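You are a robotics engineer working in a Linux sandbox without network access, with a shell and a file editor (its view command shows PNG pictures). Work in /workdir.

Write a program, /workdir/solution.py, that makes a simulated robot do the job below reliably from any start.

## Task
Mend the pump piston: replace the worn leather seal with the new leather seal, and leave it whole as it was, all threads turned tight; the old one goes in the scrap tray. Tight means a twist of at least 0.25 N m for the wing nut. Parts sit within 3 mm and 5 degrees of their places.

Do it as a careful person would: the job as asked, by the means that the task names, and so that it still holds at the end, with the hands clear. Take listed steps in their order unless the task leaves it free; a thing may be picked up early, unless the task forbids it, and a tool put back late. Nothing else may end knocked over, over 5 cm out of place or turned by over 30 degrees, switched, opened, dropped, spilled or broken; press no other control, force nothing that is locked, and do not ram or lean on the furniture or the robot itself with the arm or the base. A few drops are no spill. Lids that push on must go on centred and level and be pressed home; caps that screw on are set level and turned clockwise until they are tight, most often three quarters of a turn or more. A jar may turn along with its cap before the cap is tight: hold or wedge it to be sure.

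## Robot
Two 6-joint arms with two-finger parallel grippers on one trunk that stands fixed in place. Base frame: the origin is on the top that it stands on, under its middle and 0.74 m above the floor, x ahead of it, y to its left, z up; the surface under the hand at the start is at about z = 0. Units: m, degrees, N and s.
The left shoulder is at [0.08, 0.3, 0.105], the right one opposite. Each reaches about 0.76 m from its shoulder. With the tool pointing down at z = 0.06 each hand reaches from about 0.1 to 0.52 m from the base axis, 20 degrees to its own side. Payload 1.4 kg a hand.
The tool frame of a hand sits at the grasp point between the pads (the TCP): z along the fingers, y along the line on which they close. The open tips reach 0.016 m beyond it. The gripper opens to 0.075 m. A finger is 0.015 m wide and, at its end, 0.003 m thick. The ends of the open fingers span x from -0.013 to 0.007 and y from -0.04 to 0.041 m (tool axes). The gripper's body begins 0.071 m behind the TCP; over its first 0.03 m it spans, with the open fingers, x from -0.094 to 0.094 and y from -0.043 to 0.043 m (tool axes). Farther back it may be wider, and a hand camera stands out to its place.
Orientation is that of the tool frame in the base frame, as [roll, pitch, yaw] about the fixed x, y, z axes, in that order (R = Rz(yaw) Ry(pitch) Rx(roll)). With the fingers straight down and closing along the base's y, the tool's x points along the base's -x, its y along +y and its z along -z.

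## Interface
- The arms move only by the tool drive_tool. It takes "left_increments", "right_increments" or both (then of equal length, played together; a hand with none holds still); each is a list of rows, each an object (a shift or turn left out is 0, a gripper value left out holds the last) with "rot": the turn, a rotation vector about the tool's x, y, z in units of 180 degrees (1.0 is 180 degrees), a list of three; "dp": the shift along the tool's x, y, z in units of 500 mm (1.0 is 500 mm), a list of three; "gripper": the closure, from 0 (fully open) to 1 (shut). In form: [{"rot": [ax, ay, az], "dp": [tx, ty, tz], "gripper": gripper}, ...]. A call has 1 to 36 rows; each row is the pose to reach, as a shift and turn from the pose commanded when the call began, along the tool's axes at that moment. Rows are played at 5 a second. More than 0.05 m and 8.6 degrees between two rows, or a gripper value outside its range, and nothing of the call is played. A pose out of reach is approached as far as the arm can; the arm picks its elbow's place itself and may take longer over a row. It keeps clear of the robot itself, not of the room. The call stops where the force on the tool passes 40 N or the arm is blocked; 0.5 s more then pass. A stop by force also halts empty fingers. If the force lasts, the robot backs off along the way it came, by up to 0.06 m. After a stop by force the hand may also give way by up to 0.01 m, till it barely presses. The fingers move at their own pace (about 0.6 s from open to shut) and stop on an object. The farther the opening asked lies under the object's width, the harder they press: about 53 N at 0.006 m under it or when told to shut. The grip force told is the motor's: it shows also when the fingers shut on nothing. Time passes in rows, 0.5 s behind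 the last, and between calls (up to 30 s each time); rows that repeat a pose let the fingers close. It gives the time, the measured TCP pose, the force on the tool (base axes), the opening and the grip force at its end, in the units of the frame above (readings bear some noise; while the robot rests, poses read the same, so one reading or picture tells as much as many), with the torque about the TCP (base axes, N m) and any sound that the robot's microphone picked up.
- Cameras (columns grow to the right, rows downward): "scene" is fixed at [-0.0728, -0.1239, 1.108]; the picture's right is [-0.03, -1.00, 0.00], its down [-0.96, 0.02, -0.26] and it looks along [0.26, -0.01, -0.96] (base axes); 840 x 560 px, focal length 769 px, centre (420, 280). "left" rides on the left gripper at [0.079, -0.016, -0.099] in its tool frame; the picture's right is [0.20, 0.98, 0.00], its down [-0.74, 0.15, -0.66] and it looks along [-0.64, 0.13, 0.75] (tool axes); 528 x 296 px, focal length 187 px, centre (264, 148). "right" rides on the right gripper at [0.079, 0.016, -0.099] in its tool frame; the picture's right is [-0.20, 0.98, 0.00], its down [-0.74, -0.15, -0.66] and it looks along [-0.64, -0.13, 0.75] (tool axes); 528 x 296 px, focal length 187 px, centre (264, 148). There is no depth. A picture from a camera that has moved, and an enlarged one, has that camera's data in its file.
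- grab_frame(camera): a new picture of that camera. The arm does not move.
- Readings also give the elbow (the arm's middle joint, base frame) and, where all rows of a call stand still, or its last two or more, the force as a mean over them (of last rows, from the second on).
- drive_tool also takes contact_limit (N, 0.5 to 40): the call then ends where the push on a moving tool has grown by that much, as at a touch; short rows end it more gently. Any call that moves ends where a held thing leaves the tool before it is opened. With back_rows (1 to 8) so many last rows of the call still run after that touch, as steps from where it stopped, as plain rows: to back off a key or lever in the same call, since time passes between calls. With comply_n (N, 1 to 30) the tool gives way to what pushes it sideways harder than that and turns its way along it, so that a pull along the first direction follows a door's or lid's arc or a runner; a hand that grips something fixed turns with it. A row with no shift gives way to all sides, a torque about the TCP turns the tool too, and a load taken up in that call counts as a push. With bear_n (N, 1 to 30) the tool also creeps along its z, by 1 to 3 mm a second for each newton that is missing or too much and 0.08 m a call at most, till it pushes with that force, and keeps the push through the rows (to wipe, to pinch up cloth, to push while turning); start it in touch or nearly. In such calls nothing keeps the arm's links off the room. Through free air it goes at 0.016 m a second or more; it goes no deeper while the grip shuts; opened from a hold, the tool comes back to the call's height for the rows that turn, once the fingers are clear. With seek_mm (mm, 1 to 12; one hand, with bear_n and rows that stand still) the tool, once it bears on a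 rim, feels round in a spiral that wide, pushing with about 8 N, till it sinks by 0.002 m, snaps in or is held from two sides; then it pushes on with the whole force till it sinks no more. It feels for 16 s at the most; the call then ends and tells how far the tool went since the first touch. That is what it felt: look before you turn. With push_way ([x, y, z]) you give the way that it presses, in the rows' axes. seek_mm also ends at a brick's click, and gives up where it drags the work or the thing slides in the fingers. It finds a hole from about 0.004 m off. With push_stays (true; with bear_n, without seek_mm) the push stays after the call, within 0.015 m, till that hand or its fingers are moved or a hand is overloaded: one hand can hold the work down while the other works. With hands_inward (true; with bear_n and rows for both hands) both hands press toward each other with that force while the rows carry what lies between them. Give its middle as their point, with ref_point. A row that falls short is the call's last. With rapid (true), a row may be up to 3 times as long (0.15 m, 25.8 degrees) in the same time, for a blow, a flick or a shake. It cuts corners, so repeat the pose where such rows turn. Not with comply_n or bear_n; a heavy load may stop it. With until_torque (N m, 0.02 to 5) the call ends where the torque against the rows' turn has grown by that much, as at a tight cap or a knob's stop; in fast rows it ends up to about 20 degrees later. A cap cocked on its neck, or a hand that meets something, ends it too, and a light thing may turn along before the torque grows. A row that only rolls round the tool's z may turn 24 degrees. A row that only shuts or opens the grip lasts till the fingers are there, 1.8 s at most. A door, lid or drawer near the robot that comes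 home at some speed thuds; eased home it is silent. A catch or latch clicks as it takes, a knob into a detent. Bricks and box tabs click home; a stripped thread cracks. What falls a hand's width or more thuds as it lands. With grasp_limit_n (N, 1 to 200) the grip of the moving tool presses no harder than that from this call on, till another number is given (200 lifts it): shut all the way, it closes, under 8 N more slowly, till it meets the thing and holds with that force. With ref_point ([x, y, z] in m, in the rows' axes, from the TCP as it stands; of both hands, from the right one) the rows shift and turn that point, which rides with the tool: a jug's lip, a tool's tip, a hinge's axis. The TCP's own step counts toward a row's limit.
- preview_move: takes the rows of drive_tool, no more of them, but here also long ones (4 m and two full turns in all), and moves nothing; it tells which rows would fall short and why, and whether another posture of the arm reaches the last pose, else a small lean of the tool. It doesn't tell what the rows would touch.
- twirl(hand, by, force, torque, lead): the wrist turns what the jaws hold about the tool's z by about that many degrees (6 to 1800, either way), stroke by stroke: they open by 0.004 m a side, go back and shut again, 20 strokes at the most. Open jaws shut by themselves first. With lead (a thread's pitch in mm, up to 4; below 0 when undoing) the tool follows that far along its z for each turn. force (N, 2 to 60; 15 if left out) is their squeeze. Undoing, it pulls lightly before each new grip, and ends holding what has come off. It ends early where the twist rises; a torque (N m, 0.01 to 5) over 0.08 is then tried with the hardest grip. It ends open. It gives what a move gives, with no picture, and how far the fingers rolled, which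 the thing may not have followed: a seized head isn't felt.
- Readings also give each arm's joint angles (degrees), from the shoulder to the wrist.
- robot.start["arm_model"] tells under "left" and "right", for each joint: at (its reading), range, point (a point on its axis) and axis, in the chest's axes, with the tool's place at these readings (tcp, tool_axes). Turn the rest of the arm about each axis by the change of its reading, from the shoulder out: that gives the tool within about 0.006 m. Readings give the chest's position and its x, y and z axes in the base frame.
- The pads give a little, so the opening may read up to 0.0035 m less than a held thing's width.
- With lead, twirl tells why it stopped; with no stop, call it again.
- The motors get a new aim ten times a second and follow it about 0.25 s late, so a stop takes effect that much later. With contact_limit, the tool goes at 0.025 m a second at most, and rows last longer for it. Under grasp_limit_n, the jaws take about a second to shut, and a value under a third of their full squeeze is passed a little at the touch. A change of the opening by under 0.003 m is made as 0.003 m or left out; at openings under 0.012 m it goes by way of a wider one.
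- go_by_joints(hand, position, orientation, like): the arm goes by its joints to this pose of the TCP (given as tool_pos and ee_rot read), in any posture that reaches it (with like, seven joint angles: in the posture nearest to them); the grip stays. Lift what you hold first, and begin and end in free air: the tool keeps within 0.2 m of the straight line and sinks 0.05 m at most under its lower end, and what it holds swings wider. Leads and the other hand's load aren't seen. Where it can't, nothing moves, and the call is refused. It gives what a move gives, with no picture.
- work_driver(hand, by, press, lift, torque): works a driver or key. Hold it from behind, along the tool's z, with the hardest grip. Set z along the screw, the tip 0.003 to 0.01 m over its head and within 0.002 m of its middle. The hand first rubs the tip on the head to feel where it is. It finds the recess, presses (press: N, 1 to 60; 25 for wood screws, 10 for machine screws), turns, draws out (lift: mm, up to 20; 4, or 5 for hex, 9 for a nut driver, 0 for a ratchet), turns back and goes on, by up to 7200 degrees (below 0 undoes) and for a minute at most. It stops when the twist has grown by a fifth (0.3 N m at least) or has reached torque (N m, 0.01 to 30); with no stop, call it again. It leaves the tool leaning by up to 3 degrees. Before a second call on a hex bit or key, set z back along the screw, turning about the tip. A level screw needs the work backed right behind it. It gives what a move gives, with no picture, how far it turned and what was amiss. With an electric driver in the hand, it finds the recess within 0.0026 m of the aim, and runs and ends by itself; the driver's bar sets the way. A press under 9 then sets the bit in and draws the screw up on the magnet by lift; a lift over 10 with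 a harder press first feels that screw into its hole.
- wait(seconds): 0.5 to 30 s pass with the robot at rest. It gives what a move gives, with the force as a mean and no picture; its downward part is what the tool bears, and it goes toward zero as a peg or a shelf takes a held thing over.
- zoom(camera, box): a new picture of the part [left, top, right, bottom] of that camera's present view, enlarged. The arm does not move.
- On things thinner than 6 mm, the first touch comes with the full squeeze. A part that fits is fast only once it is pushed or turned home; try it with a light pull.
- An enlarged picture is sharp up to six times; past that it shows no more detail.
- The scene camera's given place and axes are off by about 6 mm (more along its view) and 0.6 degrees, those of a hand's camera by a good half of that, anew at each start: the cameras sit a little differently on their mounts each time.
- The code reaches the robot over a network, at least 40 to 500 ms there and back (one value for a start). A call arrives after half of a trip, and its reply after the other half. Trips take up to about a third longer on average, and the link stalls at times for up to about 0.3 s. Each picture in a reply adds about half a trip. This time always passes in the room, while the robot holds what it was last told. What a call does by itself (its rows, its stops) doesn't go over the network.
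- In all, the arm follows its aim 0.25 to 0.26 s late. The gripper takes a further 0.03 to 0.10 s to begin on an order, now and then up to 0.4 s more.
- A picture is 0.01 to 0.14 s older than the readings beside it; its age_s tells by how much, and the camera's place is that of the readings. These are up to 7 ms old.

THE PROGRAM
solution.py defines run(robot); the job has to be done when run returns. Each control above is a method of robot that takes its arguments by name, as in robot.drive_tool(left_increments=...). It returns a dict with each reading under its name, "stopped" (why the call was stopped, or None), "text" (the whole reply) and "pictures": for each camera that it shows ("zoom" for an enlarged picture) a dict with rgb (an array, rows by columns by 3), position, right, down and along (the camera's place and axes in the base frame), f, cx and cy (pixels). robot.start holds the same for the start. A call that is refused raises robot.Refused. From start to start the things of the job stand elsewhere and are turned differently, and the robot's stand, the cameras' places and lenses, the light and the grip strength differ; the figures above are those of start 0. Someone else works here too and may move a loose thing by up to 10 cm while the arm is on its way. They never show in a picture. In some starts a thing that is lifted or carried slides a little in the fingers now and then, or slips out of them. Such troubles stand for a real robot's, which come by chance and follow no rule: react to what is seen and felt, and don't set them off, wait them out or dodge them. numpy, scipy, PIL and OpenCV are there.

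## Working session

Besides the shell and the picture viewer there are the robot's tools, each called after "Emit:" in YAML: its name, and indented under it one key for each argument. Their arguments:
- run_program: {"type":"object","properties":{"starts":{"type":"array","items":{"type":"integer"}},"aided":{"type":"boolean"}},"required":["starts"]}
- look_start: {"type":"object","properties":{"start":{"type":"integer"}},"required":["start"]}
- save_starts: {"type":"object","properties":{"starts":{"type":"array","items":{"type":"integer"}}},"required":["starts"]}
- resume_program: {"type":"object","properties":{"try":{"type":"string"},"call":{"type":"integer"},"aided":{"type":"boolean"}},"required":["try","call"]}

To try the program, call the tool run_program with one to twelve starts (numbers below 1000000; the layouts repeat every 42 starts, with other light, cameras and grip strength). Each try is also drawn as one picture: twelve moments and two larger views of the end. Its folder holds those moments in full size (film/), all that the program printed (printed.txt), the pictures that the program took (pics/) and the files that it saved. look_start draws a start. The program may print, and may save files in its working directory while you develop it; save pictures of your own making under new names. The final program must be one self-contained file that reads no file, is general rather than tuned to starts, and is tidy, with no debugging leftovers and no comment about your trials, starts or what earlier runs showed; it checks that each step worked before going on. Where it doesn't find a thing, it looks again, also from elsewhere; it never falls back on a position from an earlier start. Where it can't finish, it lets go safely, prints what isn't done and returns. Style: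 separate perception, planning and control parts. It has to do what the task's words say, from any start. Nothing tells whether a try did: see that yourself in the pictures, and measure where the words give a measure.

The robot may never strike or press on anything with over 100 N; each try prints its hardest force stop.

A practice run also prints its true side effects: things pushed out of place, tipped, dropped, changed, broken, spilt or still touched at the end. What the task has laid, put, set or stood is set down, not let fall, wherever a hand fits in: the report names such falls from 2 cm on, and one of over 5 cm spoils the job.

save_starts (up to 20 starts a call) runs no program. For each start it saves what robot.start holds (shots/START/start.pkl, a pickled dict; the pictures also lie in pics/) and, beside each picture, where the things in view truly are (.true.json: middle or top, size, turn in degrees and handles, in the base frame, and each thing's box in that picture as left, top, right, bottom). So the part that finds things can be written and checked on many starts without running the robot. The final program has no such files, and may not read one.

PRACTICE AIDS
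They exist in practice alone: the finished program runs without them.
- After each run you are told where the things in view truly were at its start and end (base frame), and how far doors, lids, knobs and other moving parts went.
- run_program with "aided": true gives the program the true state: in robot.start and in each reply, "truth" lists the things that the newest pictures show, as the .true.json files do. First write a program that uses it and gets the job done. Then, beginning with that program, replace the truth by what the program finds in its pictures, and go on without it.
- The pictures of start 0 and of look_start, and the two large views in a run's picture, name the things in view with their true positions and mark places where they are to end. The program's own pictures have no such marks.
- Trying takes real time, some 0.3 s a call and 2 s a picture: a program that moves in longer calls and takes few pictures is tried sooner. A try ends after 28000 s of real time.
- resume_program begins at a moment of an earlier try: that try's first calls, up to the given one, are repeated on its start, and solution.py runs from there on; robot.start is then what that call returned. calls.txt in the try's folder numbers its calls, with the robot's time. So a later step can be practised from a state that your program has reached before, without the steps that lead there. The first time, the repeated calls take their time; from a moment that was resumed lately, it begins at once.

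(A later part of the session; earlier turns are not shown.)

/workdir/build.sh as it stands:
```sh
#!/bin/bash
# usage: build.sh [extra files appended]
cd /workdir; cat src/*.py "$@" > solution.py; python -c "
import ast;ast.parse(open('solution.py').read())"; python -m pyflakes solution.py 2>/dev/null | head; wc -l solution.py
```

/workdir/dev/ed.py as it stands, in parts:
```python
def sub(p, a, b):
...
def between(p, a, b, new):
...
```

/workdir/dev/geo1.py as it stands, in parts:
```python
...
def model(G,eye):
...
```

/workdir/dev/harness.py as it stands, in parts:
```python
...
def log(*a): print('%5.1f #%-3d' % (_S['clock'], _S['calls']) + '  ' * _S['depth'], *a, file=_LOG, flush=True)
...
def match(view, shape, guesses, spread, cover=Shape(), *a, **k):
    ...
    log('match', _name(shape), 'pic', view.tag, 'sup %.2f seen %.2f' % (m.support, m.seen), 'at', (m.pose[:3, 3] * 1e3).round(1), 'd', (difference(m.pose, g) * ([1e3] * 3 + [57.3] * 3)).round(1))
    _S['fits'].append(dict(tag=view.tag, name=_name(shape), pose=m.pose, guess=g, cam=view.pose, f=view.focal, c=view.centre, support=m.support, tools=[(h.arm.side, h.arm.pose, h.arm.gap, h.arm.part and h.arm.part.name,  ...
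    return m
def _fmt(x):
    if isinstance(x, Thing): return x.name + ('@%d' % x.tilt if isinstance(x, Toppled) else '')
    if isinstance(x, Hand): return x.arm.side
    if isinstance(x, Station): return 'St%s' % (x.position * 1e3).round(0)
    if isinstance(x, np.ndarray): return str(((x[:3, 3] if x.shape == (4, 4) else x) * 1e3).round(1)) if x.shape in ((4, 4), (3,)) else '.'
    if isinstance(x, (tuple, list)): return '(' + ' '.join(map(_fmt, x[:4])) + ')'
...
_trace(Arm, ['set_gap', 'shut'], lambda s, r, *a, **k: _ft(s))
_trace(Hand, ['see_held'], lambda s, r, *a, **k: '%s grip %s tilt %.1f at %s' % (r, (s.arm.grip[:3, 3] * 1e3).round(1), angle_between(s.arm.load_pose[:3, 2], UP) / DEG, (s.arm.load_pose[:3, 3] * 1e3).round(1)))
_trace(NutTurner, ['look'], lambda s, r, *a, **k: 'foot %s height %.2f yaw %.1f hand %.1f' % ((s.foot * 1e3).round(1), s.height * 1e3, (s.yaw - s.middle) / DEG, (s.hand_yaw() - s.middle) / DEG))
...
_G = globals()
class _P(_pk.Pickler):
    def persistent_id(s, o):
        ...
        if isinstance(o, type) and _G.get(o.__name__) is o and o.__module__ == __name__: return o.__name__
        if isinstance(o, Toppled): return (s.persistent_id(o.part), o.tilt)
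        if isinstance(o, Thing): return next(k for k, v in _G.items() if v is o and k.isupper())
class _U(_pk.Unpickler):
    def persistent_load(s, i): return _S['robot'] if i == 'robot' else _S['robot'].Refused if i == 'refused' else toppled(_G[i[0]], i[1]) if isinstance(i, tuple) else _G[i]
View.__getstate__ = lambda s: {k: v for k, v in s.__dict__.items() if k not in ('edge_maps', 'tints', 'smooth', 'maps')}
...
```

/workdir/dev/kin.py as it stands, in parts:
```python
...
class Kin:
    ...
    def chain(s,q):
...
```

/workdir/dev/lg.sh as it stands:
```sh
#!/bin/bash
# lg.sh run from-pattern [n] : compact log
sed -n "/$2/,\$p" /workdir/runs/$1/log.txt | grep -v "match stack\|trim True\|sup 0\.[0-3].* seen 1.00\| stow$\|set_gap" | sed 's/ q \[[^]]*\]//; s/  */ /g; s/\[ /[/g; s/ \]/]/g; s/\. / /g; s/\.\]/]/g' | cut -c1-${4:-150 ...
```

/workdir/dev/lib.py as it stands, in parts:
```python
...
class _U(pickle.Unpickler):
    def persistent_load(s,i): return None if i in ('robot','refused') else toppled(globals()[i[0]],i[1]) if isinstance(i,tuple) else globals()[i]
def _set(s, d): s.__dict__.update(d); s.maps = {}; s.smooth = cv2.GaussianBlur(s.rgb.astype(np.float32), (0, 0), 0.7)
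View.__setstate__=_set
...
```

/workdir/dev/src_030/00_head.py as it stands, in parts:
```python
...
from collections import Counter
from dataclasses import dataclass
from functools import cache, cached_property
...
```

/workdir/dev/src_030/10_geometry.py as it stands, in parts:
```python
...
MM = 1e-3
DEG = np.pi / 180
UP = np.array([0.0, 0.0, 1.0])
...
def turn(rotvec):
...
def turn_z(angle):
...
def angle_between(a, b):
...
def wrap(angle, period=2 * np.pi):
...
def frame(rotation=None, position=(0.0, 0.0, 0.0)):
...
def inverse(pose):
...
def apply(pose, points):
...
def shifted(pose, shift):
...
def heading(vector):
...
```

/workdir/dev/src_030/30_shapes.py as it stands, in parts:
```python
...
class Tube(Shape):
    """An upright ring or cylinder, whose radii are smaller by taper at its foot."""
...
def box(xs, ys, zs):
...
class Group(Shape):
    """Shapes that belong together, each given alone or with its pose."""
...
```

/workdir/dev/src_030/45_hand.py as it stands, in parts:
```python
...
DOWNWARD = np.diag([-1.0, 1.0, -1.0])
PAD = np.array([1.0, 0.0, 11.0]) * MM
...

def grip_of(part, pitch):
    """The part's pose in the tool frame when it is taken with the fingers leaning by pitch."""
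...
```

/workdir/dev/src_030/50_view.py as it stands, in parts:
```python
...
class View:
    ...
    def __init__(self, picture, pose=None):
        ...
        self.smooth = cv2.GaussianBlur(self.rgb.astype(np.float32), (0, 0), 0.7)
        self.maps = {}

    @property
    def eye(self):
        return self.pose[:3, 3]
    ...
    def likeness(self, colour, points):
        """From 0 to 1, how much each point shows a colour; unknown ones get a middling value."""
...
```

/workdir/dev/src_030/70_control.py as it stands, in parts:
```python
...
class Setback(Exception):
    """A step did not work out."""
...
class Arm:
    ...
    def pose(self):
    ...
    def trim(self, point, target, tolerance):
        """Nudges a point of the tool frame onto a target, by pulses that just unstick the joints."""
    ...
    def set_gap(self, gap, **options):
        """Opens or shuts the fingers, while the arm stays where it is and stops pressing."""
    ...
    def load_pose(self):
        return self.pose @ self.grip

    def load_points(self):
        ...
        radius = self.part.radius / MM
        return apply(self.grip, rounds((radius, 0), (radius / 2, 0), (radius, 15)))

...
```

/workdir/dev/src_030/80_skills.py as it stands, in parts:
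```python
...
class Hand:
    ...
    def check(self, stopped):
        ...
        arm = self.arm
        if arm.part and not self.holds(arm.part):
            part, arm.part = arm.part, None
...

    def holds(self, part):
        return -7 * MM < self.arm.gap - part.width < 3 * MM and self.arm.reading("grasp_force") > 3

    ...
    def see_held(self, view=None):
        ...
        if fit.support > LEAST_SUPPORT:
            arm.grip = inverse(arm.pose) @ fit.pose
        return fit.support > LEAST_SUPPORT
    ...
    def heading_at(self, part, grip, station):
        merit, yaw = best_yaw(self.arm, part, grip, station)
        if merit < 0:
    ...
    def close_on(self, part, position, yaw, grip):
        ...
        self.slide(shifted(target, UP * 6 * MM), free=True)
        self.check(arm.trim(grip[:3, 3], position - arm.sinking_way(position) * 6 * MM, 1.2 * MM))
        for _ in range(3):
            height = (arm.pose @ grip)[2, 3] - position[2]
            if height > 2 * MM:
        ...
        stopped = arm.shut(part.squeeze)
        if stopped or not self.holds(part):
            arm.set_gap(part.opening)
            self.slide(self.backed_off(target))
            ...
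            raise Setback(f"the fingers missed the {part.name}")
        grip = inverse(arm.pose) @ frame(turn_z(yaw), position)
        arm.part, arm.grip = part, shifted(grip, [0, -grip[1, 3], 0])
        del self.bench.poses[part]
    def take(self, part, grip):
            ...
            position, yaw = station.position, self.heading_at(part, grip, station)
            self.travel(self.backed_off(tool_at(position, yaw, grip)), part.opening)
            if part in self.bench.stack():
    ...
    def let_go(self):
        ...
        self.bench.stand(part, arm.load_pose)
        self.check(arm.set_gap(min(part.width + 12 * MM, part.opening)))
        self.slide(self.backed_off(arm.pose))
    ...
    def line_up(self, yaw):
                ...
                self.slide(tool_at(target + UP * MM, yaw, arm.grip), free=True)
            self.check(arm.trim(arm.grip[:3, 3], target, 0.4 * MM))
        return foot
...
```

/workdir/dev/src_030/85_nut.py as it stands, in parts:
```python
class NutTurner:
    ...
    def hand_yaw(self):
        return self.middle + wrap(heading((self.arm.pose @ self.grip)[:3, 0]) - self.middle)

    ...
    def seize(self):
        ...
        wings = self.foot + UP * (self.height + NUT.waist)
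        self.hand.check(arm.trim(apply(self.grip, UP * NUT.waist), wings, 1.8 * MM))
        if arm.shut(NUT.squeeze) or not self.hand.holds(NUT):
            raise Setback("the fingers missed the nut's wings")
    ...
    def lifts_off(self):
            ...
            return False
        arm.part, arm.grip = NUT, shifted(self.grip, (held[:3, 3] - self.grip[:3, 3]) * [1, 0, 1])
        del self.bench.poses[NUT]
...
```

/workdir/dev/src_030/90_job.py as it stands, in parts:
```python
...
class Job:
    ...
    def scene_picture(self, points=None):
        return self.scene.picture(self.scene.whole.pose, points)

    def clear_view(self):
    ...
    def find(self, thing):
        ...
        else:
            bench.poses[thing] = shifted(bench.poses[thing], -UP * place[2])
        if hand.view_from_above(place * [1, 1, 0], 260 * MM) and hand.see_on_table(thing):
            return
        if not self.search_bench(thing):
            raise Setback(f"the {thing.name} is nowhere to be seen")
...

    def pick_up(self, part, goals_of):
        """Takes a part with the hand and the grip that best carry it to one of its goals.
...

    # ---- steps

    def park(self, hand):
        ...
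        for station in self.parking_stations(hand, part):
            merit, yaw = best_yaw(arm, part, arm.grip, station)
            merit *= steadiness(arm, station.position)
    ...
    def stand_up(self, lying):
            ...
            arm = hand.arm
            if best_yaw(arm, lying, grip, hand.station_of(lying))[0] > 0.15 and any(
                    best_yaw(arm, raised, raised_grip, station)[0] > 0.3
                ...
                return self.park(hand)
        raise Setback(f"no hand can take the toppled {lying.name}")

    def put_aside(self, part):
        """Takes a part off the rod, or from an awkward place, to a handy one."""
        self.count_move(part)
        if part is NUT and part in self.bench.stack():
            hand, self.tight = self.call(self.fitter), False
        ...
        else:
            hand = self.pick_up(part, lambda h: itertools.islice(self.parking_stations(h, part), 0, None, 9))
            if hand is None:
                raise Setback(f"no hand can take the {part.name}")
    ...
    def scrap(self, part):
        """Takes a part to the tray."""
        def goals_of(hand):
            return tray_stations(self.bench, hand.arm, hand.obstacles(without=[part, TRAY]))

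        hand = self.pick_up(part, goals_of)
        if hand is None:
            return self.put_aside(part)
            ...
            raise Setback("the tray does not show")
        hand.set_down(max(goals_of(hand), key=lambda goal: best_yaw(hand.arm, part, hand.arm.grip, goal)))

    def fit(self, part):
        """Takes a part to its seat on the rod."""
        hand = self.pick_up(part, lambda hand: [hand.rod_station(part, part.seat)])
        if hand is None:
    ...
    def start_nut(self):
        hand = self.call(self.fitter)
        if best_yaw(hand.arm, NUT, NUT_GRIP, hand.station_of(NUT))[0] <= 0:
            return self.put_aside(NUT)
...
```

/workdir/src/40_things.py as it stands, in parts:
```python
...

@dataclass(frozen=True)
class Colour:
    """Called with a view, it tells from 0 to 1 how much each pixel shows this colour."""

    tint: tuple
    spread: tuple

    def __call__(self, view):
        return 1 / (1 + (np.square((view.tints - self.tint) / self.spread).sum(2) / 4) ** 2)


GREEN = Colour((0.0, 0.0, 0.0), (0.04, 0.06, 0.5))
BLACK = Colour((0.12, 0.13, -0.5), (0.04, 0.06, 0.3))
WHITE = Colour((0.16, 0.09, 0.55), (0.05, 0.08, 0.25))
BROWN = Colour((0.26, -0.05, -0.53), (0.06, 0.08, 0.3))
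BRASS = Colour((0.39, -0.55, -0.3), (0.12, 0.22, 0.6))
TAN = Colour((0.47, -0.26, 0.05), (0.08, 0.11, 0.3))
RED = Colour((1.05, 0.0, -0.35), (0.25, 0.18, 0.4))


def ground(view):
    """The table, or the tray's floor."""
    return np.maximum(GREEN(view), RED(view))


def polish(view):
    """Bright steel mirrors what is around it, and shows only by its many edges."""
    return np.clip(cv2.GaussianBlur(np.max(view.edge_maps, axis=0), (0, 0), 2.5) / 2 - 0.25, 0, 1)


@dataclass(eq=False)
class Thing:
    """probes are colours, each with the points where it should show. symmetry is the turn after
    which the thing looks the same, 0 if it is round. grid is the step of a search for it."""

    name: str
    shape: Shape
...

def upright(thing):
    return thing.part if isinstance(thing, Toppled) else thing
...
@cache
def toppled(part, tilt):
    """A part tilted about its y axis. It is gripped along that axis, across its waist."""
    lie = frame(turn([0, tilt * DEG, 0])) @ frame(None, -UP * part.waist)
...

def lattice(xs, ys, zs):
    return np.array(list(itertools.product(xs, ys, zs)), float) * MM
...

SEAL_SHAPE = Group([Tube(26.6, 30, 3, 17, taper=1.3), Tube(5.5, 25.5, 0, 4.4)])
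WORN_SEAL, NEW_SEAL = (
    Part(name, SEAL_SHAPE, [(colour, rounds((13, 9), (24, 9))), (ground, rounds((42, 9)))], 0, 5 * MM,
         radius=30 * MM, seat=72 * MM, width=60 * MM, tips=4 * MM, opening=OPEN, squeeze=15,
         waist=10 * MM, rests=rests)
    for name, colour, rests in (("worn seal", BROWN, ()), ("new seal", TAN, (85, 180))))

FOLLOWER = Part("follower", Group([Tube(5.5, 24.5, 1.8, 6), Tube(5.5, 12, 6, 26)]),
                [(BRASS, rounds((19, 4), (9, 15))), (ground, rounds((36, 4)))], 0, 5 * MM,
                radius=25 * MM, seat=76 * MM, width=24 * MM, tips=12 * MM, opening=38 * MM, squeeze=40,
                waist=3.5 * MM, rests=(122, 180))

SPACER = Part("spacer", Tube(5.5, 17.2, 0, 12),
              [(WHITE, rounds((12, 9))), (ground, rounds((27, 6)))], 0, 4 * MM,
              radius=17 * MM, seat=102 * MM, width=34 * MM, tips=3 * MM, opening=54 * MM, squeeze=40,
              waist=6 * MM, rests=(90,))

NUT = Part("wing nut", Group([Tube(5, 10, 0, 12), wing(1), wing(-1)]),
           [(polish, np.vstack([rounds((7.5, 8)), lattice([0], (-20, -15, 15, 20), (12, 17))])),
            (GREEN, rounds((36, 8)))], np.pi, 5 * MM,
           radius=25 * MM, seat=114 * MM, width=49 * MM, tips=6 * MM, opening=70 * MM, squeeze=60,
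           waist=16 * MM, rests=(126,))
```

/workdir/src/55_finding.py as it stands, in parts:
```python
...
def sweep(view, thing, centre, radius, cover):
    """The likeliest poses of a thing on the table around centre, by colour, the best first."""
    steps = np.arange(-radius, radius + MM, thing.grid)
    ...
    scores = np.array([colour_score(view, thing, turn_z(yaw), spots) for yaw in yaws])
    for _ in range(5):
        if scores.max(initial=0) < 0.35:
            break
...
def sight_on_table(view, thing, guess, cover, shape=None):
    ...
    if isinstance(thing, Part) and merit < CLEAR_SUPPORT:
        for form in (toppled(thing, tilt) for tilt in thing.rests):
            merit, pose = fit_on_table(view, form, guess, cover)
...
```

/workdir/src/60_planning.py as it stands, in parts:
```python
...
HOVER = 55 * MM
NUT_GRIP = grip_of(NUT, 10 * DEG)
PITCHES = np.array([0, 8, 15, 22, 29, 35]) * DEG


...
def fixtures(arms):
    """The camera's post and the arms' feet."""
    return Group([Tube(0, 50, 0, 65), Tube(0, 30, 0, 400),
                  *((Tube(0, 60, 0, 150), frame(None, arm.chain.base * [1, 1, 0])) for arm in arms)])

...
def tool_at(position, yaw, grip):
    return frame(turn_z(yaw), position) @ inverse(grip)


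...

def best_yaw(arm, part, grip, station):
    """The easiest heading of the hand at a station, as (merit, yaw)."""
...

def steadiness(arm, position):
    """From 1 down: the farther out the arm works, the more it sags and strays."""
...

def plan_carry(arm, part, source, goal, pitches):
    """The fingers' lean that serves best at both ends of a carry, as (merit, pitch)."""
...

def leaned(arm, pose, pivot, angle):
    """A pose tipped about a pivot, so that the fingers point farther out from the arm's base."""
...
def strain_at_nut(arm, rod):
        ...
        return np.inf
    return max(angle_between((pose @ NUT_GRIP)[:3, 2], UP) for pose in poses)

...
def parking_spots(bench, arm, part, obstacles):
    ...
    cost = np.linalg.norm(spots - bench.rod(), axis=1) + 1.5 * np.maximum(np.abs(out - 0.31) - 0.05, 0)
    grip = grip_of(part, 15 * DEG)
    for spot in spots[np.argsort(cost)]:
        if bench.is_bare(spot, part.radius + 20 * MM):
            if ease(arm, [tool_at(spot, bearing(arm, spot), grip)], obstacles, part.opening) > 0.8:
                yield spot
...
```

View /workdir/view/a.png

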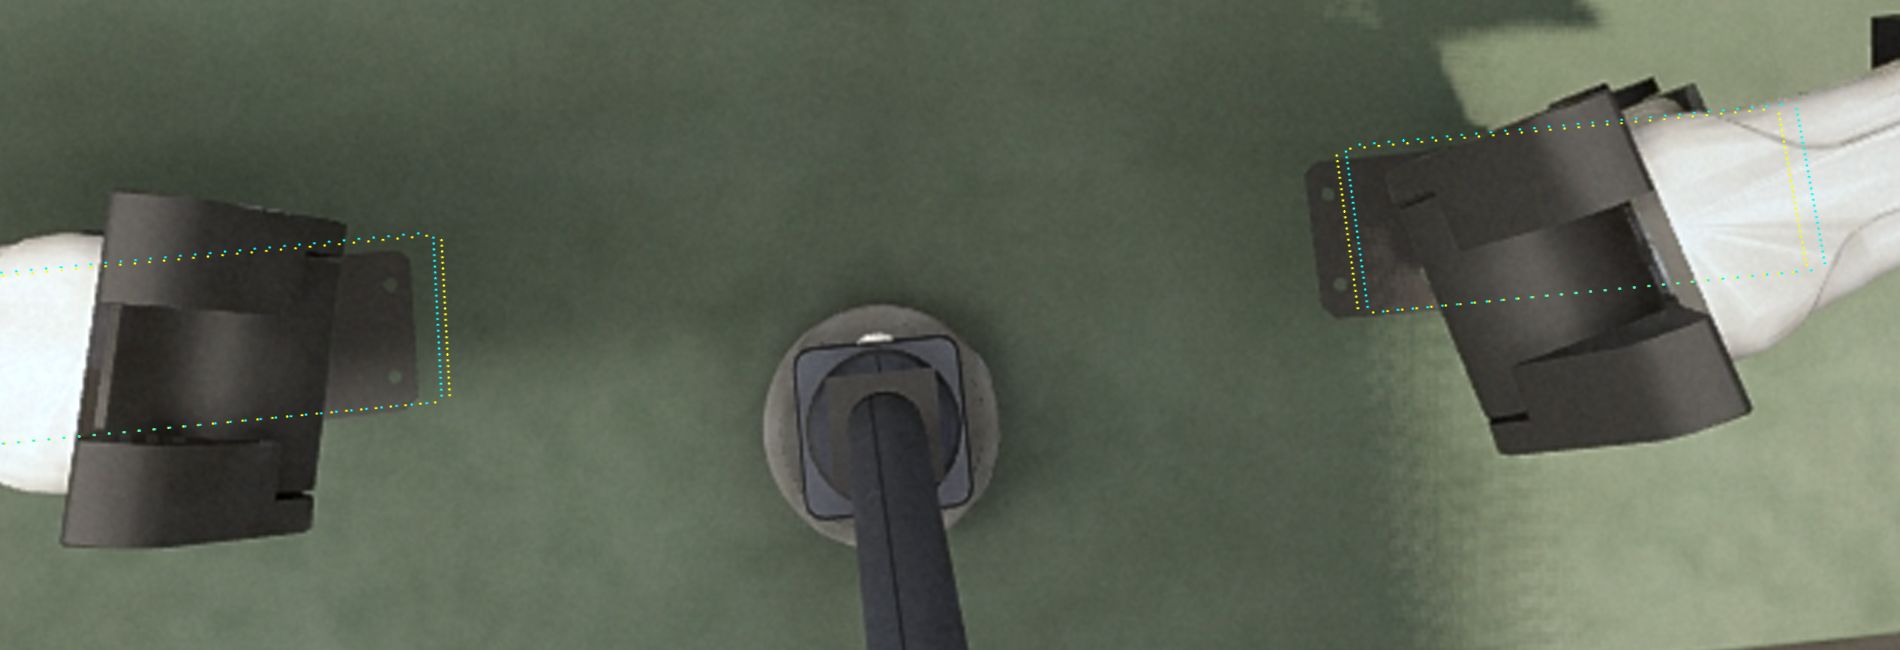

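```bash
cd /workdir && cat > dev/e1.py <<'E'
import sys; sys.path.insert(0,'dev')
from ed import *
sub('src/00_head.py','from dataclasses import dataclass','from dataclasses import dataclass, replace')
p='src/40_things.py'
between(p,'@dataclass(eq=False)\nclass Part(Thing):','def upright(thing):','''@dataclass(frozen=True)
class Hold:
    """Where the jaws take a part: the width that they close on, how far they open for it, how high
    over its foot they end, and their heading on it."""

    width: float
    opening: float
    tips: float
    heading: float = 0.0


@dataclass(eq=False)
class Part(Thing):
    """A thing that goes on the rod. seat is the height of its foot there, and waist the height at
    which it is widest. The first of its holds is the usual one, and squeeze is the jaws' force.
    rests are the ways in which it lies if it topples, each a tilt and a roll in degrees."""

    radius: float
    seat: float
    waist: float
    holds: tuple
    squeeze: float
    rests: tuple


@dataclass(eq=False)
class Toppled(Part):
    """A part that lies tilted on the table, as a thing of its own. lie is the part's pose in it."""

    part: Part
    tilt: int
    roll: int
    lie: np.ndarray


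''')
between(p,'@cache\ndef toppled(','def lattice(','''@cache
def toppled(part, tilt, roll):
    """A part rolled about its own axis and tilted about y. It is held across its waist; but a nut
    that has rolled onto one wing is held by the upper halves of its hub's two faces."""
    middle = HUB.high / 2 if roll else part.waist
    lie = frame(turn([0, tilt * DEG, 0]) @ turn_z(roll * DEG)) @ frame(None, -UP * middle)
    height = -apply(lie, edge_points(part))[:, 2].min()
    lie = shifted(lie, UP * height)
    hold = (Hold(HUB.high + 2 * MM, 42 * MM, height - MM, np.pi / 2) if roll
            else Hold(2 * part.radius, OPEN, max(height - 7 * MM, 2 * MM)))
    changes = dict(shape=Group([(part.shape, lie)]), symmetry=2 * np.pi if tilt % 180 else part.symmetry,
                   holds=(hold, replace(hold, heading=hold.heading + np.pi)))
    return Toppled(**(vars(part) | changes), part=part, tilt=tilt, roll=roll, lie=lie)


''')
between(p,'SEAL_SHAPE = Group',None,'''SEAL_SHAPE = Group([Tube(26.6, 30, 3, 17, taper=1.3), Tube(5.5, 25.5, 0, 4.4)])
WORN_SEAL, NEW_SEAL = (
    Part(name, SEAL_SHAPE, [(colour, rounds((13, 9), (24, 9))), (ground, rounds((42, 9)))], 0, 5 * MM,
         radius=30 * MM, seat=72 * MM, waist=10 * MM, holds=(Hold(60 * MM, OPEN, 4 * MM),), squeeze=15,
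         rests=rests)
    for name, colour, rests in (("worn seal", BROWN, ()), ("new seal", TAN, ((85, 0), (180, 0)))))

FOLLOWER = Part("follower", Group([Tube(5.5, 24.5, 1.8, 6), Tube(5.5, 12, 6, 26)]),
                [(BRASS, rounds((19, 4), (9, 15))), (ground, rounds((36, 4)))], 0, 5 * MM,
                radius=25 * MM, seat=76 * MM, waist=3.5 * MM, holds=(Hold(24 * MM, 38 * MM, 12 * MM),),
                squeeze=40, rests=((122, 0), (180, 0)))

SPACER = Part("spacer", Tube(5.5, 17.2, 0, 12),
              [(WHITE, rounds((12, 9))), (ground, rounds((27, 6)))], 0, 4 * MM,
              radius=17 * MM, seat=102 * MM, waist=6 * MM, holds=(Hold(34 * MM, 54 * MM, 3 * MM),),
              squeeze=40, rests=((90, 0),))

HUB = Tube(5, 10, 0, 12)
BY_WINGS, BY_HUB = Hold(49 * MM, 70 * MM, 6 * MM), Hold(20 * MM, 36 * MM, 3 * MM, np.pi / 2)
NUT = Part("wing nut", Group([HUB, wing(1), wing(-1)]),
           [(polish, np.vstack([rounds((7.5, 8)), lattice([0], (-20, -15, 15, 20), (12, 17))])),
            (GREEN, rounds((36, 8)))], np.pi, 5 * MM,
           radius=25 * MM, seat=114 * MM, waist=16 * MM, holds=(BY_WINGS, BY_HUB),
           squeeze=60, rests=((126, 0), (89, 19), (89, -19)))
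''')
sub(p,'''@dataclass(eq=False)
class Thing:''','''def change(view):
    """How much each pixel differs from an earlier view of the same camera."""
    contrast = np.linalg.norm(view.smooth - view.earlier.smooth, axis=2)
    return np.clip(cv2.GaussianBlur(contrast, (0, 0), 4) / 20 - 0.25, 0, 1)


@dataclass(eq=False)
class Thing:''')

p='src/45_hand.py'
between(p,'def grip_of(',None,'''@dataclass
class Grip:
    """A hold on a part, with the part's pose in the tool frame."""

    hold: Hold
    pose: np.ndarray


def grip_of(hold, pitch):
    """The grip that the fingers get on a part when they lean by pitch."""
    rotation = turn_z(hold.heading) @ turn([0, -pitch, 0]) @ DOWNWARD
    height = hold.tips + 6 * MM * abs(np.sin(pitch)) + 4.7 * MM * np.cos(pitch)
    return Grip(hold, inverse(frame(rotation, UP * height - rotation @ PAD)))
''')

p='src/50_view.py'
sub(p,'''        self.maps = {}

    @property''','''        self.maps = {}
        self.earlier = None

    @property''')

p='src/55_finding.py'
sub(p,'''    """The likeliest poses of a thing on the table around centre, by colour, the best first."""''',
'''    """The likeliest poses of a thing on the table around centre, by colour and change, the best first."""''')
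sub(p,'''    for _ in range(5):
        if scores''','''    if isinstance(thing, Part) and view.earlier:
        scores += 0.5 * view.likeness(change, spots + UP * 9 * MM)
    for _ in range(6):
        if scores''')
sub(p,'(toppled(thing, tilt) for tilt in thing.rests)','(toppled(thing, *rest) for rest in thing.rests)')

p='src/60_planning.py'
sub(p,'''NUT_GRIP = grip_of(NUT, 10 * DEG)
PITCHES = np.array([0, 8, 15, 22, 29, 35]) * DEG
''','''NUT_GRIP = grip_of(BY_WINGS, 10 * DEG)
PITCHES = np.array([0, 8, 15, 22, 29, 35]) * DEG
BACKWARD_PITCHES = np.array([-12, -24, -35]) * DEG
''')
sub(p,'''    return Group([Tube(0, 50, 0, 65), Tube(0, 30, 0, 400),
                  *((Tube(0, 60, 0, 150), frame(None, arm.chain.base * [1, 1, 0])) for arm in arms)])''',
'''    foot = Group([Tube(0, 60, 0, 150), box((-36, 36), (-100, 100), (0, 10))])
    return Group([Tube(0, 50, 0, 65), Tube(0, 30, 0, 400),
                  *((foot, frame(None, arm.chain.base * [1, 1, 0])) for arm in arms)])''')
sub(p,'''    return frame(turn_z(yaw), position) @ inverse(grip)
''','''    """The tool's pose when the part in a grip stands at a position, with a heading."""
    return frame(turn_z(yaw), position) @ inverse(grip.pose)
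''')
between(p,'def best_yaw(','def steadiness(','''def best_yaw(arm, grip, station):
    """The heading of the part at a station that is easiest for the hand, as (merit, yaw)."""
    ahead = bearing(arm, station.position)
    options = []
    for yaw in station.yaws or ahead - grip.hold.heading + np.arange(-90, 91, 15) * DEG:
        poses = [tool_at(station.position + UP * height, yaw, grip) for height in (0, station.rise)]
        merit = ease(arm, poses, station.obstacles, grip.hold.opening)
        options.append((merit * (1 - 0.2 * abs(wrap(yaw - ahead, np.pi))) if merit > 0 else merit, yaw))
    return max(options)


''')
between(p,'def plan_carry(','def leaned(','''def carry_merit(arm, grip, source, goal):
    """How well a grip serves at both ends of a carry; 0 where it does not."""
    merit = min(best_yaw(arm, grip, station)[0] for station in (source, goal))
    return np.sqrt(max(merit, 0)) * min(steadiness(arm, station.position) for station in (source, goal))


def righting_moves(lying):
    """Ways to turn a toppled part up as far as the hand can lean near the table, the farthest first.

    Each is the grip on it, the form that it has when it is set down, and the same grip on that form."""
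    ahead, behind = lying.holds
    if lying.roll:
        moves = itertools.product([(52, 0), (0, 0), (0, 15), (0, 30), (0, -20)], lying.holds)
    else:
        moves = [move for swing in range(85, 0, -15)
                 for move in (((swing, 45 - swing), ahead), ((swing, swing - 40), behind))]
    for (swing, pitch), hold in moves:
        grip, raised = grip_of(hold, pitch * DEG), toppled(lying.part, max(lying.tilt - swing, 0), lying.roll)
        yield grip, raised, Grip(hold, grip.pose @ lying.lie @ inverse(raised.lie))


''')
sub(p,'angle_between((pose @ NUT_GRIP)[:3, 2], UP)','angle_between((pose @ NUT_GRIP.pose)[:3, 2], UP)')
sub(p,'grip = grip_of(part, 15 * DEG)','grip = grip_of(upright(part).holds[0], 15 * DEG)')
sub(p,'obstacles, part.opening) > 0.8','obstacles, grip.hold.opening) > 0.8')

p='src/70_control.py'
sub(p,'return self.pose @ self.grip\n','return self.pose @ self.grip.pose\n')
sub(p,'apply(self.grip, rounds(','apply(self.grip.pose, rounds(')

p='src/80_skills.py'
sub(p,'if arm.part and not self.holds(arm.part):','if arm.part and not self.holds(arm.grip):')
sub(p,'''    def holds(self, part):
        return -7 * MM < self.arm.gap - part.width < 3 * MM and''','''    def holds(self, grip):
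        return -7 * MM < self.arm.gap - grip.hold.width < 3 * MM and''')
sub(p,'arm.grip = inverse(arm.pose) @ fit.pose','arm.grip = Grip(arm.grip.hold, inverse(arm.pose) @ fit.pose)')
sub(p,'merit, yaw = best_yaw(self.arm, part, grip, station)','merit, yaw = best_yaw(self.arm, grip, station)')
sub(p,'arm.trim(grip[:3, 3], position','arm.trim(grip.pose[:3, 3], position')
sub(p,'height = (arm.pose @ grip)[2, 3] - position[2]','height = (arm.pose @ grip.pose)[2, 3] - position[2]')
sub(p,'''not self.holds(part):
            arm.set_gap(part.opening)''','''not self.holds(grip):
            arm.set_gap(grip.hold.opening)''')
sub(p,'''        grip = inverse(arm.pose) @ frame(turn_z(yaw), position)
        arm.part, arm.grip = part, shifted(grip, [0, -grip[1, 3], 0])''','''        held = inverse(arm.pose) @ frame(turn_z(yaw), position)
        arm.part, arm.grip = part, Grip(grip.hold, shifted(held, [0, -held[1, 3], 0]))''')
sub(p,'yaw, grip)), part.opening)','yaw, grip)), grip.hold.opening)')
sub(p,'arm.set_gap(min(part.width + 12 * MM, part.opening))','arm.set_gap(arm.grip.hold.width + 12 * MM)')
sub(p,'arm.trim(arm.grip[:3, 3], target','arm.trim(arm.grip.pose[:3, 3], target')

p='src/85_nut.py'
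sub(p,'(self.arm.pose @ self.grip)[:3, 0]','(self.arm.pose @ self.grip.pose)[:3, 0]')
sub(p,'apply(self.grip, UP * NUT.waist)','apply(self.grip.pose, UP * NUT.waist)')
s=open(p).read(); open(p,'w').write(s.replace('self.hand.holds(NUT)','self.hand.holds(self.grip)'))
sub(p,'''        arm.part, arm.grip = NUT, shifted(self.grip, (held[:3, 3] - self.grip[:3, 3]) * [1, 0, 1])''',
'''        arm.part, arm.grip = NUT, Grip(BY_WINGS, frame(self.grip.pose[:3, :3], held[:3, 3] * [1, 0, 1]))''')

p='src/90_job.py'
sub(p,'''        return self.scene.picture(self.scene.whole.pose, points)
''','''        view = self.scene.picture(self.scene.whole.pose, points)
        if points is None and self.bench.views:
            view.earlier = self.bench.views[-1]
        return view
''')
sub(p,'''                    return
        else:
            bench.poses[thing] = shifted(bench.poses[thing], -UP * place[2])
''','''                    return
        bench.poses[thing] = shifted(bench.poses[thing], -UP * place[2])
''')
between(p,'    def pick_up(','    # ---- steps','''    def pick_up(self, part, goals_of, holds, pitches):
        """Takes a part with the hand and the grip that best carry it to one of its goals.

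        Gives that hand, or None if neither can. A grip that has failed twice is not tried again."""
        options = []
        for hand in self.hands:
            source = hand.station_of(part)
            for goal, hold, pitch in itertools.product(goals_of(hand), holds, pitches):
                if self.failed_grips[part, hand, hold, pitch] < 2:
                    merit = carry_merit(hand.arm, grip_of(hold, pitch), source, goal) * (1 - 1.2 * abs(pitch))
                    options.append((merit * (1 if hand.arm.model.sightings else 0.5), hand, hold, pitch))
        merit, hand, hold, pitch = max(options, key=lambda option: option[0], default=[0] * 4)
        if merit <= 0:
            return None
        self.call(hand)
        self.failed_grips[part, hand, hold, pitch] += 1
        hand.take(part, grip_of(hold, pitch))
        self.failed_grips.clear()
        return hand

''')
sub(p,'merit, yaw = best_yaw(arm, part, arm.grip, station)','merit, yaw = best_yaw(arm, arm.grip, station)')
between(p,'            if best_yaw(arm, lying, grip','        raise Setback(f"no hand can take the toppled','''            if best_yaw(arm, grip, hand.station_of(lying))[0] > 0.15 and any(
                    best_yaw(arm, raised_grip, station)[0] > 0.3
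                    for station in self.parking_stations(hand, lying)):
                self.call(hand).take(lying, grip)
                arm.part = raised
                arm.grip = Grip(grip.hold, arm.grip.pose @ inverse(grip.pose) @ raised_grip.pose)
                return self.park(hand)
''')
sub(p,'''        self.count_move(part)
        if part is NUT and''','''        def goals_of(hand):
            return itertools.islice(self.parking_stations(hand, part), 0, None, 9)

        self.count_move(part)
        if part is NUT and''')
sub(p,'''            hand = self.pick_up(part, lambda h: itertools.islice(self.parking_stations(h, part), 0, None, 9))
''','''            hand = (self.pick_up(part, goals_of, part.holds, PITCHES)
                    or self.pick_up(part, goals_of, part.holds, BACKWARD_PITCHES))
''')
sub(p,'hand = self.pick_up(part, goals_of)\n','hand = self.pick_up(part, goals_of, part.holds, PITCHES)\n')
sub(p,'best_yaw(hand.arm, part, hand.arm.grip, goal)','best_yaw(hand.arm, hand.arm.grip, goal)')
sub(p,'[hand.rod_station(part, part.seat)])','[hand.rod_station(part, part.seat)], part.holds, PITCHES)')
sub(p,'best_yaw(hand.arm, NUT, NUT_GRIP,','best_yaw(hand.arm, NUT_GRIP,')

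p='dev/harness.py'
sub(p,'(s.arm.grip[:3, 3] * 1e3)','(s.arm.grip.pose[:3, 3] * 1e3)')
sub(p,"    if isinstance(x, Hand): return x.arm.side\n","    if isinstance(x, Hand): return x.arm.side\n    if isinstance(x, Grip): return 'w%.0f h%.0f p%.0f' % (x.hold.width * 1e3, x.hold.heading / DEG, angle_between(x.pose[:3, 2], -UP) / DEG * np.sign(x.pose[0, 2]))\n")
sub(p,"('@%d' % x.tilt if","('@%d/%d' % (x.tilt, x.roll) if")
sub(p,"return (s.persistent_id(o.part), o.tilt)","return (s.persistent_id(o.part), o.tilt, o.roll)")
sub(p,"toppled(_G[i[0]], i[1])","toppled(_G[i[0]], *(i + (0,))[1:3])")
sub(p,"h.arm.part and h.arm.part.name, h.arm.grip)","h.arm.part and h.arm.part.name, h.arm.grip and h.arm.grip.pose)")
sub(p,"def _set(s, d): s.__dict__.update(d);","def _set(s, d): s.earlier = None; s.__dict__.update(d);")
sub('dev/lib.py',"toppled(globals()[i[0]],i[1])","toppled(globals()[i[0]],*(i+(0,))[1:3])")
sub('dev/lib.py',"def _set(s, d): s.__dict__.update(d);","def _set(s, d): s.earlier = None; s.__dict__.update(d);")
E
python dev/e1.py && grep -n "\.opening\|\.width\|\.tips\|\.grip\b" src/*.py | grep -v "hold\.\|grip\.pose" | cut -c1-170; cat dev/x3.py
```

```text
src/70_control.py:29:        self.part = self.grip = None
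src/80_skills.py:25:        if arm.part and not self.holds(arm.grip):
src/80_skills.py:174:            arm.grip = Grip(arm.grip.hold, inverse(arm.pose) @ fit.pose)
src/80_skills.py:236:        arm.part, arm.grip = part, Grip(grip.hold, shifted(held, [0, -held[1, 3], 0]))
src/80_skills.py:269:            self.slide(tool_at(position - UP * press, yaw, arm.grip), step=7 * MM)
src/80_skills.py:276:        return self.clear_of(tool_at(station.position + UP * station.rise, yaw, self.arm.grip), UP, 10 * MM)
src/80_skills.py:281:        yaw = self.heading_at(part, arm.grip, station)
src/80_skills.py:315:                self.slide(tool_at(target + UP * MM, yaw, arm.grip), free=True)
src/80_skills.py:322:        self.travel(self.clear_of(tool_at(self.bench.rod(ROD_TOP + LIFT_OFF), yaw, arm.grip), UP, 10 * MM))
src/80_skills.py:336:        yaw = self.heading_at(part, arm.grip, self.rod_station(part, part.seat))
src/85_nut.py:14:        self.grip = NUT_GRIP
src/85_nut.py:22:        return turning_pose(self.arm, self.foot + UP * (self.height - press), yaw, self.grip)
src/85_nut.py:60:        if arm.shut(NUT.squeeze) or not self.hand.holds(self.grip):
src/85_nut.py:68:        if not self.hand.holds(self.grip):
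src/85_nut.py:115:        self.grip = arm.grip
src/85_nut.py:126:            if withstood or not self.hand.holds(self.grip):
src/90_job.py:165:            merit, yaw = best_yaw(arm, arm.grip, station)
src/90_job.py:224:        hand.set_down(max(goals_of(hand), key=lambda goal: best_yaw(hand.arm, hand.arm.grip, goal)))
def _topple(job, part, by, _=None):
    form = next(t for t in job.bench.poses if upright(t) is part)
    tilt = getattr(form, 'tilt', 0); lie = getattr(form, 'lie', np.eye(4))
    new = toppled(part, tilt + by)
    for hand, pitch, flip in itertools.product(job.hands, range(-35, 41, 5), (0, 1)):
        arm = hand.arm; grip = grip_of(form, pitch * DEG) @ frame(turn_z(np.pi * flip))
        end = pitch + (by if flip else -by)
        g2 = grip @ lie @ inverse(new.lie)
        if -35 <= end <= 48 and best_yaw(arm, form, grip, hand.station_of(form))[0] > 0.1 and any(best_yaw(arm, new, g2, s)[0] > 0.3 for s in job.parking_stations(hand, form)): break
    log('pitch', pitch, flip, arm.side)
    job.call(hand).take(form, grip)
    arm.part = new; arm.grip = arm.grip @ lie @ inverse(arm.part.lie)
    keep = new.width; new.width = form.width
    job.attempt(job.park, hand)
    new.width = keep
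def _settle(job):
    job.moves.clear()
    for _ in range(6):
        step = job.next_step()
        if not (job.bench.lost or any(isinstance(t, Toppled) for t in job.bench.poses) or any(h.arm.part for h in job.hands)): break
        if not job.attempt(step[0], *step[1]):
            for h in job.hands:
                if not h.stowed: job.attempt(h.retreat)
    log('STATE', [_fmt(t) for t in job.bench.poses])
def experiment(job, robot):
    for h in job.hands: h.arm.readings = robot.start; h.arm.command = None
    log('TOPPLE follower'); _topple(job, FOLLOWER, -80); checkpoint()
    form = next(t for t in job.bench.poses if upright(t) is FOLLOWER)
    log('FLIP follower', _fmt(form)); _topple(job, FOLLOWER, 58, (30, 25, 35, 20, 40, 15)); _settle(job)
    log('TOPPLE nut'); _topple(job, NUT, -60, (-25, -20, -15, -10, -5, 0)); _settle(job)

def experiment(job, robot):
    for h in job.hands: h.arm.readings = robot.start; h.arm.command = None; h.arm.chain.limits[2, 1] = 146 * DEG
    job.failed_grips, job.failed_spots = Counter(), []
    _settle(job)
    log('TOPPLE nut'); _topple(job, NUT, -60); _settle(job)
    log('WORK', job.work())

def experiment(job, robot):
    for h in job.hands: h.arm.readings = robot.start; h.arm.command = None
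    job.moves.clear()
    log('WORK', job.work())
```

```bash
cd /workdir && cat > dev/x4.py <<'E'

def experiment(job, robot):
    for h in job.hands:
        h.arm.readings = robot.start; h.arm.command = None; h.arm.grip = None
    left, right = job.hands
    for h, o in ((left, right), (right, left)): h.fixtures = Group([fixtures([h.arm, o.arm]), arm_shape(o.arm, stowed_joints(o.arm))])
    job.moves.clear()
    log('WORK', job.work())
E
echo 030_start47/state109.pkl > dev/resume.txt; ./build.sh dev/harness.py dev/x4.py; python -c "import ast;ast.parse(open('solution.py').read())"; grep -l "nut@89" runs/*/log.txt; sed -n 105,140p runs/030_start47/calls.txt | cut -c1-100 | tail -8
```

```text
2348 solution.py
runs/029_start32/log.txt
133 262.8 s go_by_joints
134 265.1 s drive_tool
135 265.6 s grab_frame
136 266.5 s zoom
137 267.7 s zoom
138 268.9 s zoom
139 270.0 s zoom
140 271.1 s zoom
```

Emit:
resume_program:
  try: "030_start47"
  call: 109

```text
start 47: the program ran to its end; ended at 759 s after 253 calls; force stops 0; side effects: none; picture: runs/031_start47/film.png
truly, at the start (base frame, m): piston body middle [0.26, 0.02, 0.059], turned -90.0 degrees; new leather seal middle [0.308, 0.239, 0.009], turned -85.0 degrees; follower middle [0.26, 0.02, 0.089], turned -90.0 degrees; spacer middle [0.26, 0.02, 0.108], turned -90.0 degrees; wing nut middle [0.26, 0.02, 0.126], turned -90.0 degrees; worn leather seal middle [0.26, 0.02, 0.081], turned -90.0 degrees; scrap tray top [0.29, -0.25, 0.004], turned -90.0 degrees; scrap tray middle [0.29, -0.25, 0.015], turned -90.0 degrees; leaflet middle [0.54, 0.12, 0.133], turned -94.0 degrees; pump barrel middle [0.59, -0.48, 0.108], turned -90.0 degrees; tallow tin middle [0.63, 0.44, 0.023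], turned -80.0 degrees; bench oiler middle [0.62, 0.56, 0.086], turned -60.0 degrees
truly, at the end (base frame, m): piston body middle [0.26, 0.02, 0.059], turned -90.0 degrees; new leather seal middle [0.26, 0.02, 0.081], turned -128.0 degrees; follower middle [0.26, 0.02, 0.089], turned -26.0 degrees; spacer middle [0.26, 0.021, 0.108], turned -92.0 degrees; wing nut middle [0.107, 0.182, 0.012], turned -51.0 degrees; worn leather seal middle [0.286, -0.251, 0.013], turned -175.0 degrees; scrap tray top [0.29, -0.25, 0.004], turned -90.0 degrees; scrap tray middle [0.29, -0.25, 0.015], turned -90.0 degrees
Setback: the left hand has no room for the follower
Setback: the right arm stopped: out of reach
Setback: the right arm stopped: out of reach
Setback: no hand can take the wing nut
Setback: no hand can take the wing nut
Setback: no hand can take the wing nut
Setback: no hand can take the wing nut
```

```bash
cd /workdir && dev/lg.sh 031_start47 'find wing' 22 170; echo ...; dev/lg.sh 031_start47 'start_nut' 60 250
```

```text
219.2 #109 find wing nut
225.0 #111 glide l n16 err [2.4 -2 0.2] at [336 117 147] F[1 -1 1] Tz -0.02 gap 74.9/0
228.8 #113 glide l n5 err [-2.2 2.5 -0.2] at [204 77 139] F[1 -2 1] Tz 0.01 gap 74.9/0
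228.8 #113 see_on_table wing nut
228.8 #114 match nut pic 114 sup 0.17 seen 0.94 at [215.7 28.9 0.5] d [-16.2 -3.4 0.5 0.1 -0.1 -0.4]
228.8 #114 match nut@126 pic 114 sup 0.23 seen 0.83 at [227 5.2 1] d [-5 -27.1 1 -0.2 -0.1 -4.7]
228.8 #114 match nut@89 pic 114 sup 0.16 seen 0.99 at [213.9 40.1 -0.1] d [-18 7.8 -0.1 0.2 -0.3 -1.3]
228.8 #114 match nut@89 pic 114 sup 0.29 seen 0.59 at [223.3 15.1 0.9] d [-8.7 -17.2 0.9 -0.1 -0.1 0.3]
228.8 #116 match nut pic 116 sup 0.29 seen 0.30 at [227.1 -89.6 0.2] d [-4.8 -1.9 0.2 0 0.1 2.2]
228.8 #116 match nut@126 pic 116 sup 0.20 seen 0.54 at [211.9 -86.4 0.1] d [-20.1 1.3 0.1 -0 -0.1 0]
228.8 #116 match nut@89 pic 116 sup 0.75 seen 0.28 at [245.1 -131.5 0.2] d [13.2 -43.7 0.2 -0.2 0.6 4.9]
228.8 #116 match nut@89 pic 116 sup 0.73 seen 0.28 at [239.1 -118.3 -0] d [7.1 -30.6 -0 -0.2 0.6 4.8]
228.8 #117 match nut pic 117 sup 0.32 seen 0.27 at [382.7 14.2 -0.2] d [10.7 -18 -0.2 0.1 -0 10.4]
228.8 #117 match nut@126 pic 117 sup 0.37 seen 0.37 at [415.5 27.6 0.3] d [43.5 -4.7 0.3 0 -0 0.1]
228.8 #117 match nut@89 pic 117 sup 0.29 seen 0.40 at [383.7 20 0.3] d [11.7 -12.2 0.3 -0.1 -0 -1.4]
228.8 #117 match nut@89 pic 117 sup 0.39 seen 0.25 at [391.9 15 0.6] d [19.9 -17.3 0.6 0 -0.1 -3.4]
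228.8 #118 match nut pic 118 sup 0.35 seen 0.33 at [244.7 -140.3 -0.2] d [2.7 -27.6 -0.2 -0 0.1 2.9]
228.8 #118 match nut@126 pic 118 sup 0.54 seen 0.25 at [246.3 -157 -0] d [4.4 -44.2 -0 -0.1 -0 0.3]
228.8 #118 match nut@89 pic 118 sup 0.67 seen 0.28 at [240.1 -120.9 0.3] d [-1.8 -8.1 0.3 -0.2 0.7 4.9]
228.8 #118 match nut@89 pic 118 sup 0.40 seen 0.65 at [248.6 -138.3 0.2] d [6.6 -25.5 0.2 -0.2 0.6 4.7]
228.8 #119 match nut@126 pic 119 sup 0.26 seen 0.99 at [297.4 -168.3 -0.8] d [10.4 -50.6 -0.8 -0.4 0.2 0.1]
228.8 #119 match nut@89 pic 119 sup 0.24 seen 0.91 at [299.3 -156.5 0.5] d [12.3 -38.8 0.5 0 0 3.9]
...
687.6 #345 start_nut
687.6 #345 put_aside wing nut
687.6 #345 pick_up wing nut  ( .) .
700.9 #346 glide l n25 err [-1.8 -1.6 2] at [86 510 223] F[3 -2 -1] Tz 0.13 gap 75.0/0
700.9 #346 take wing nut w20 h90 p-35
710.2 #348 glide r n32 err [-3.7 1.3 1.7] at [123 168 67] F[-1 -0 0] Tz 0.00 gap 36.0/0
710.2 #348 see_on_table wing nut
710.2 #349 match nut pic 349 sup 0.75 seen 1.00 at [103.1 198.5 1.9] d [-0.2 2.9 1.9 0.5 -0.2 -0.5]
710.2 #349 match nut@89 pic 349 sup 0.45 seen 1.00 at [83.8 219.6 -2.6] d [-19.4 24 -2.6 -0.1 -0.3 3.8]
710.2 #349 -> wing nut
710.2 #349 close_on wing nut [103.1 198.5 1.9] 0.661 w20 h90 p-35
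713.7 #350 !! drive_tool None right hand out of reach, approached as far as the arm can: row 4 (row 4: the arm would meet the robot's body; short by 0.011 m and 0.0 degrees)
713.7 #350 glide r n5 err [7.2 -12.1 18.1] at [114 182 46] F[-1 -10 -1] Tz 0.12 gap 36.0/0
713.7 #350 SETBACK in close_on the right arm stopped: out of reach
713.7 #350 retreat
718.4 #353 glide r n5 err [-0.8 0.5 -7.2] at [133 158 84] F[1 2 -1] Tz -0.03 gap 61.0/0
718.4 #353 start_nut
726.5 #354 glide r n31 err [0.6 1.1 -0.1] at [92 -470 214] F[1 -1 1] Tz -0.05 gap 75.0/0
726.5 #354 put_aside wing nut
726.5 #354 pick_up wing nut  ( .) .
726.5 #354 take wing nut w20 h90 p-35
742.0 #356 glide r n32 err [-1.4 1.8 -1.7] at [124 171 65] F[0 0 -0] Tz 0.02 gap 36.0/0
742.0 #356 see_on_table wing nut
742.0 #357 match nut pic 357 sup 0.73 seen 1.00 at [102.4 198.6 1.9] d [-0.7 0.2 0.1 0.6 -0.4 -0.1]
742.0 #357 -> wing nut
742.0 #357 close_on wing nut [102.4 198.6 1.9] 0.660 w20 h90 p-35
745.5 #358 !! drive_tool None right hand out of reach, approached as far as the arm can: row 4 (row 4: the arm would meet the robot's body; short by 0.014 m and 1.0 degrees)
745.5 #358 glide r n4 err [6.2 -7.1 13.5] at [112 187 41] F[0 -4 2] Tz 0.12 gap 36.0/0
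745.5 #358 SETBACK in close_on the right arm stopped: out of reach
745.5 #358 retreat
750.3 #361 glide r n5 err [0.7 1.1 -7.3] at [132 163 80] F[2 8 2] Tz 0.02 gap 61.0/0
750.3 #361 start_nut
758.3 #362 glide r n31 err [0.7 0.9 1.7] at [92 -470 216] F[-0 -1 1] Tz 0.05 gap 75.0/0
758.3 #362 put_aside wing nut
758.3 #362 pick_up wing nut  ( .) .
758.3 #362 pick_up wing nut  ( .) [-209.4 -418.9 -610.9]
758.3 #362 SETBACK in put_aside no hand can take the wing nut
758.3 #362 start_nut
758.3 #362 put_aside wing nut
758.3 #362 pick_up wing nut  ( .) .
758.3 #362 pick_up wing nut  ( .) [-209.4 -418.9 -610.9]
758.3 #362 SETBACK in put_aside no hand can take the wing nut
758.3 #362 start_nut
758.3 #362 put_aside wing nut
758.3 #362 pick_up wing nut  ( .) .
758.3 #362 pick_up wing nut  ( .) [-209.4 -418.9 -610.9]
758.3 #362 SETBACK in put_aside no hand can take the wing nut
758.3 #362 start_nut
758.3 #362 put_aside wing nut
758.3 #362 pick_up wing nut  ( .) .
758.3 #362 pick_up wing nut  ( .) [-209.4 -418.9 -610.9]
758.3 #362 SETBACK in put_aside no hand can take the wing nut
758.3 #362 WORK False
758.3 #362 end; real 966 cpu 165
758.3 #362 left errors [-0.04 0.16 -0.16 0.18 0.53 1.55 -0.44 1.07 -0.58 -0.23 -0.23 -1.12 0.6 0.64 -0.22] lead [0.46 1.44 1.07 1.84 1.36 1.35 0.45 0.78 1.15 1.59 1.47 1.06] break [2.76 2.05 2.07 1.69 1.72 1.99]
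758.3 #362 right errors [-0.02 0.51 0.3 1.31 1.05 -0.75 0.34 1.1 0.34 -0.24 0.33 -0.35 0.04 0.06 -0.17] lead [0.56 0.83 1.38 0.94 0.97 1.19 0.31 1.02 0.97 1.18 1.18 1.18] break [1.7 1.67 1.7 1.7 1.7 1.7]
```

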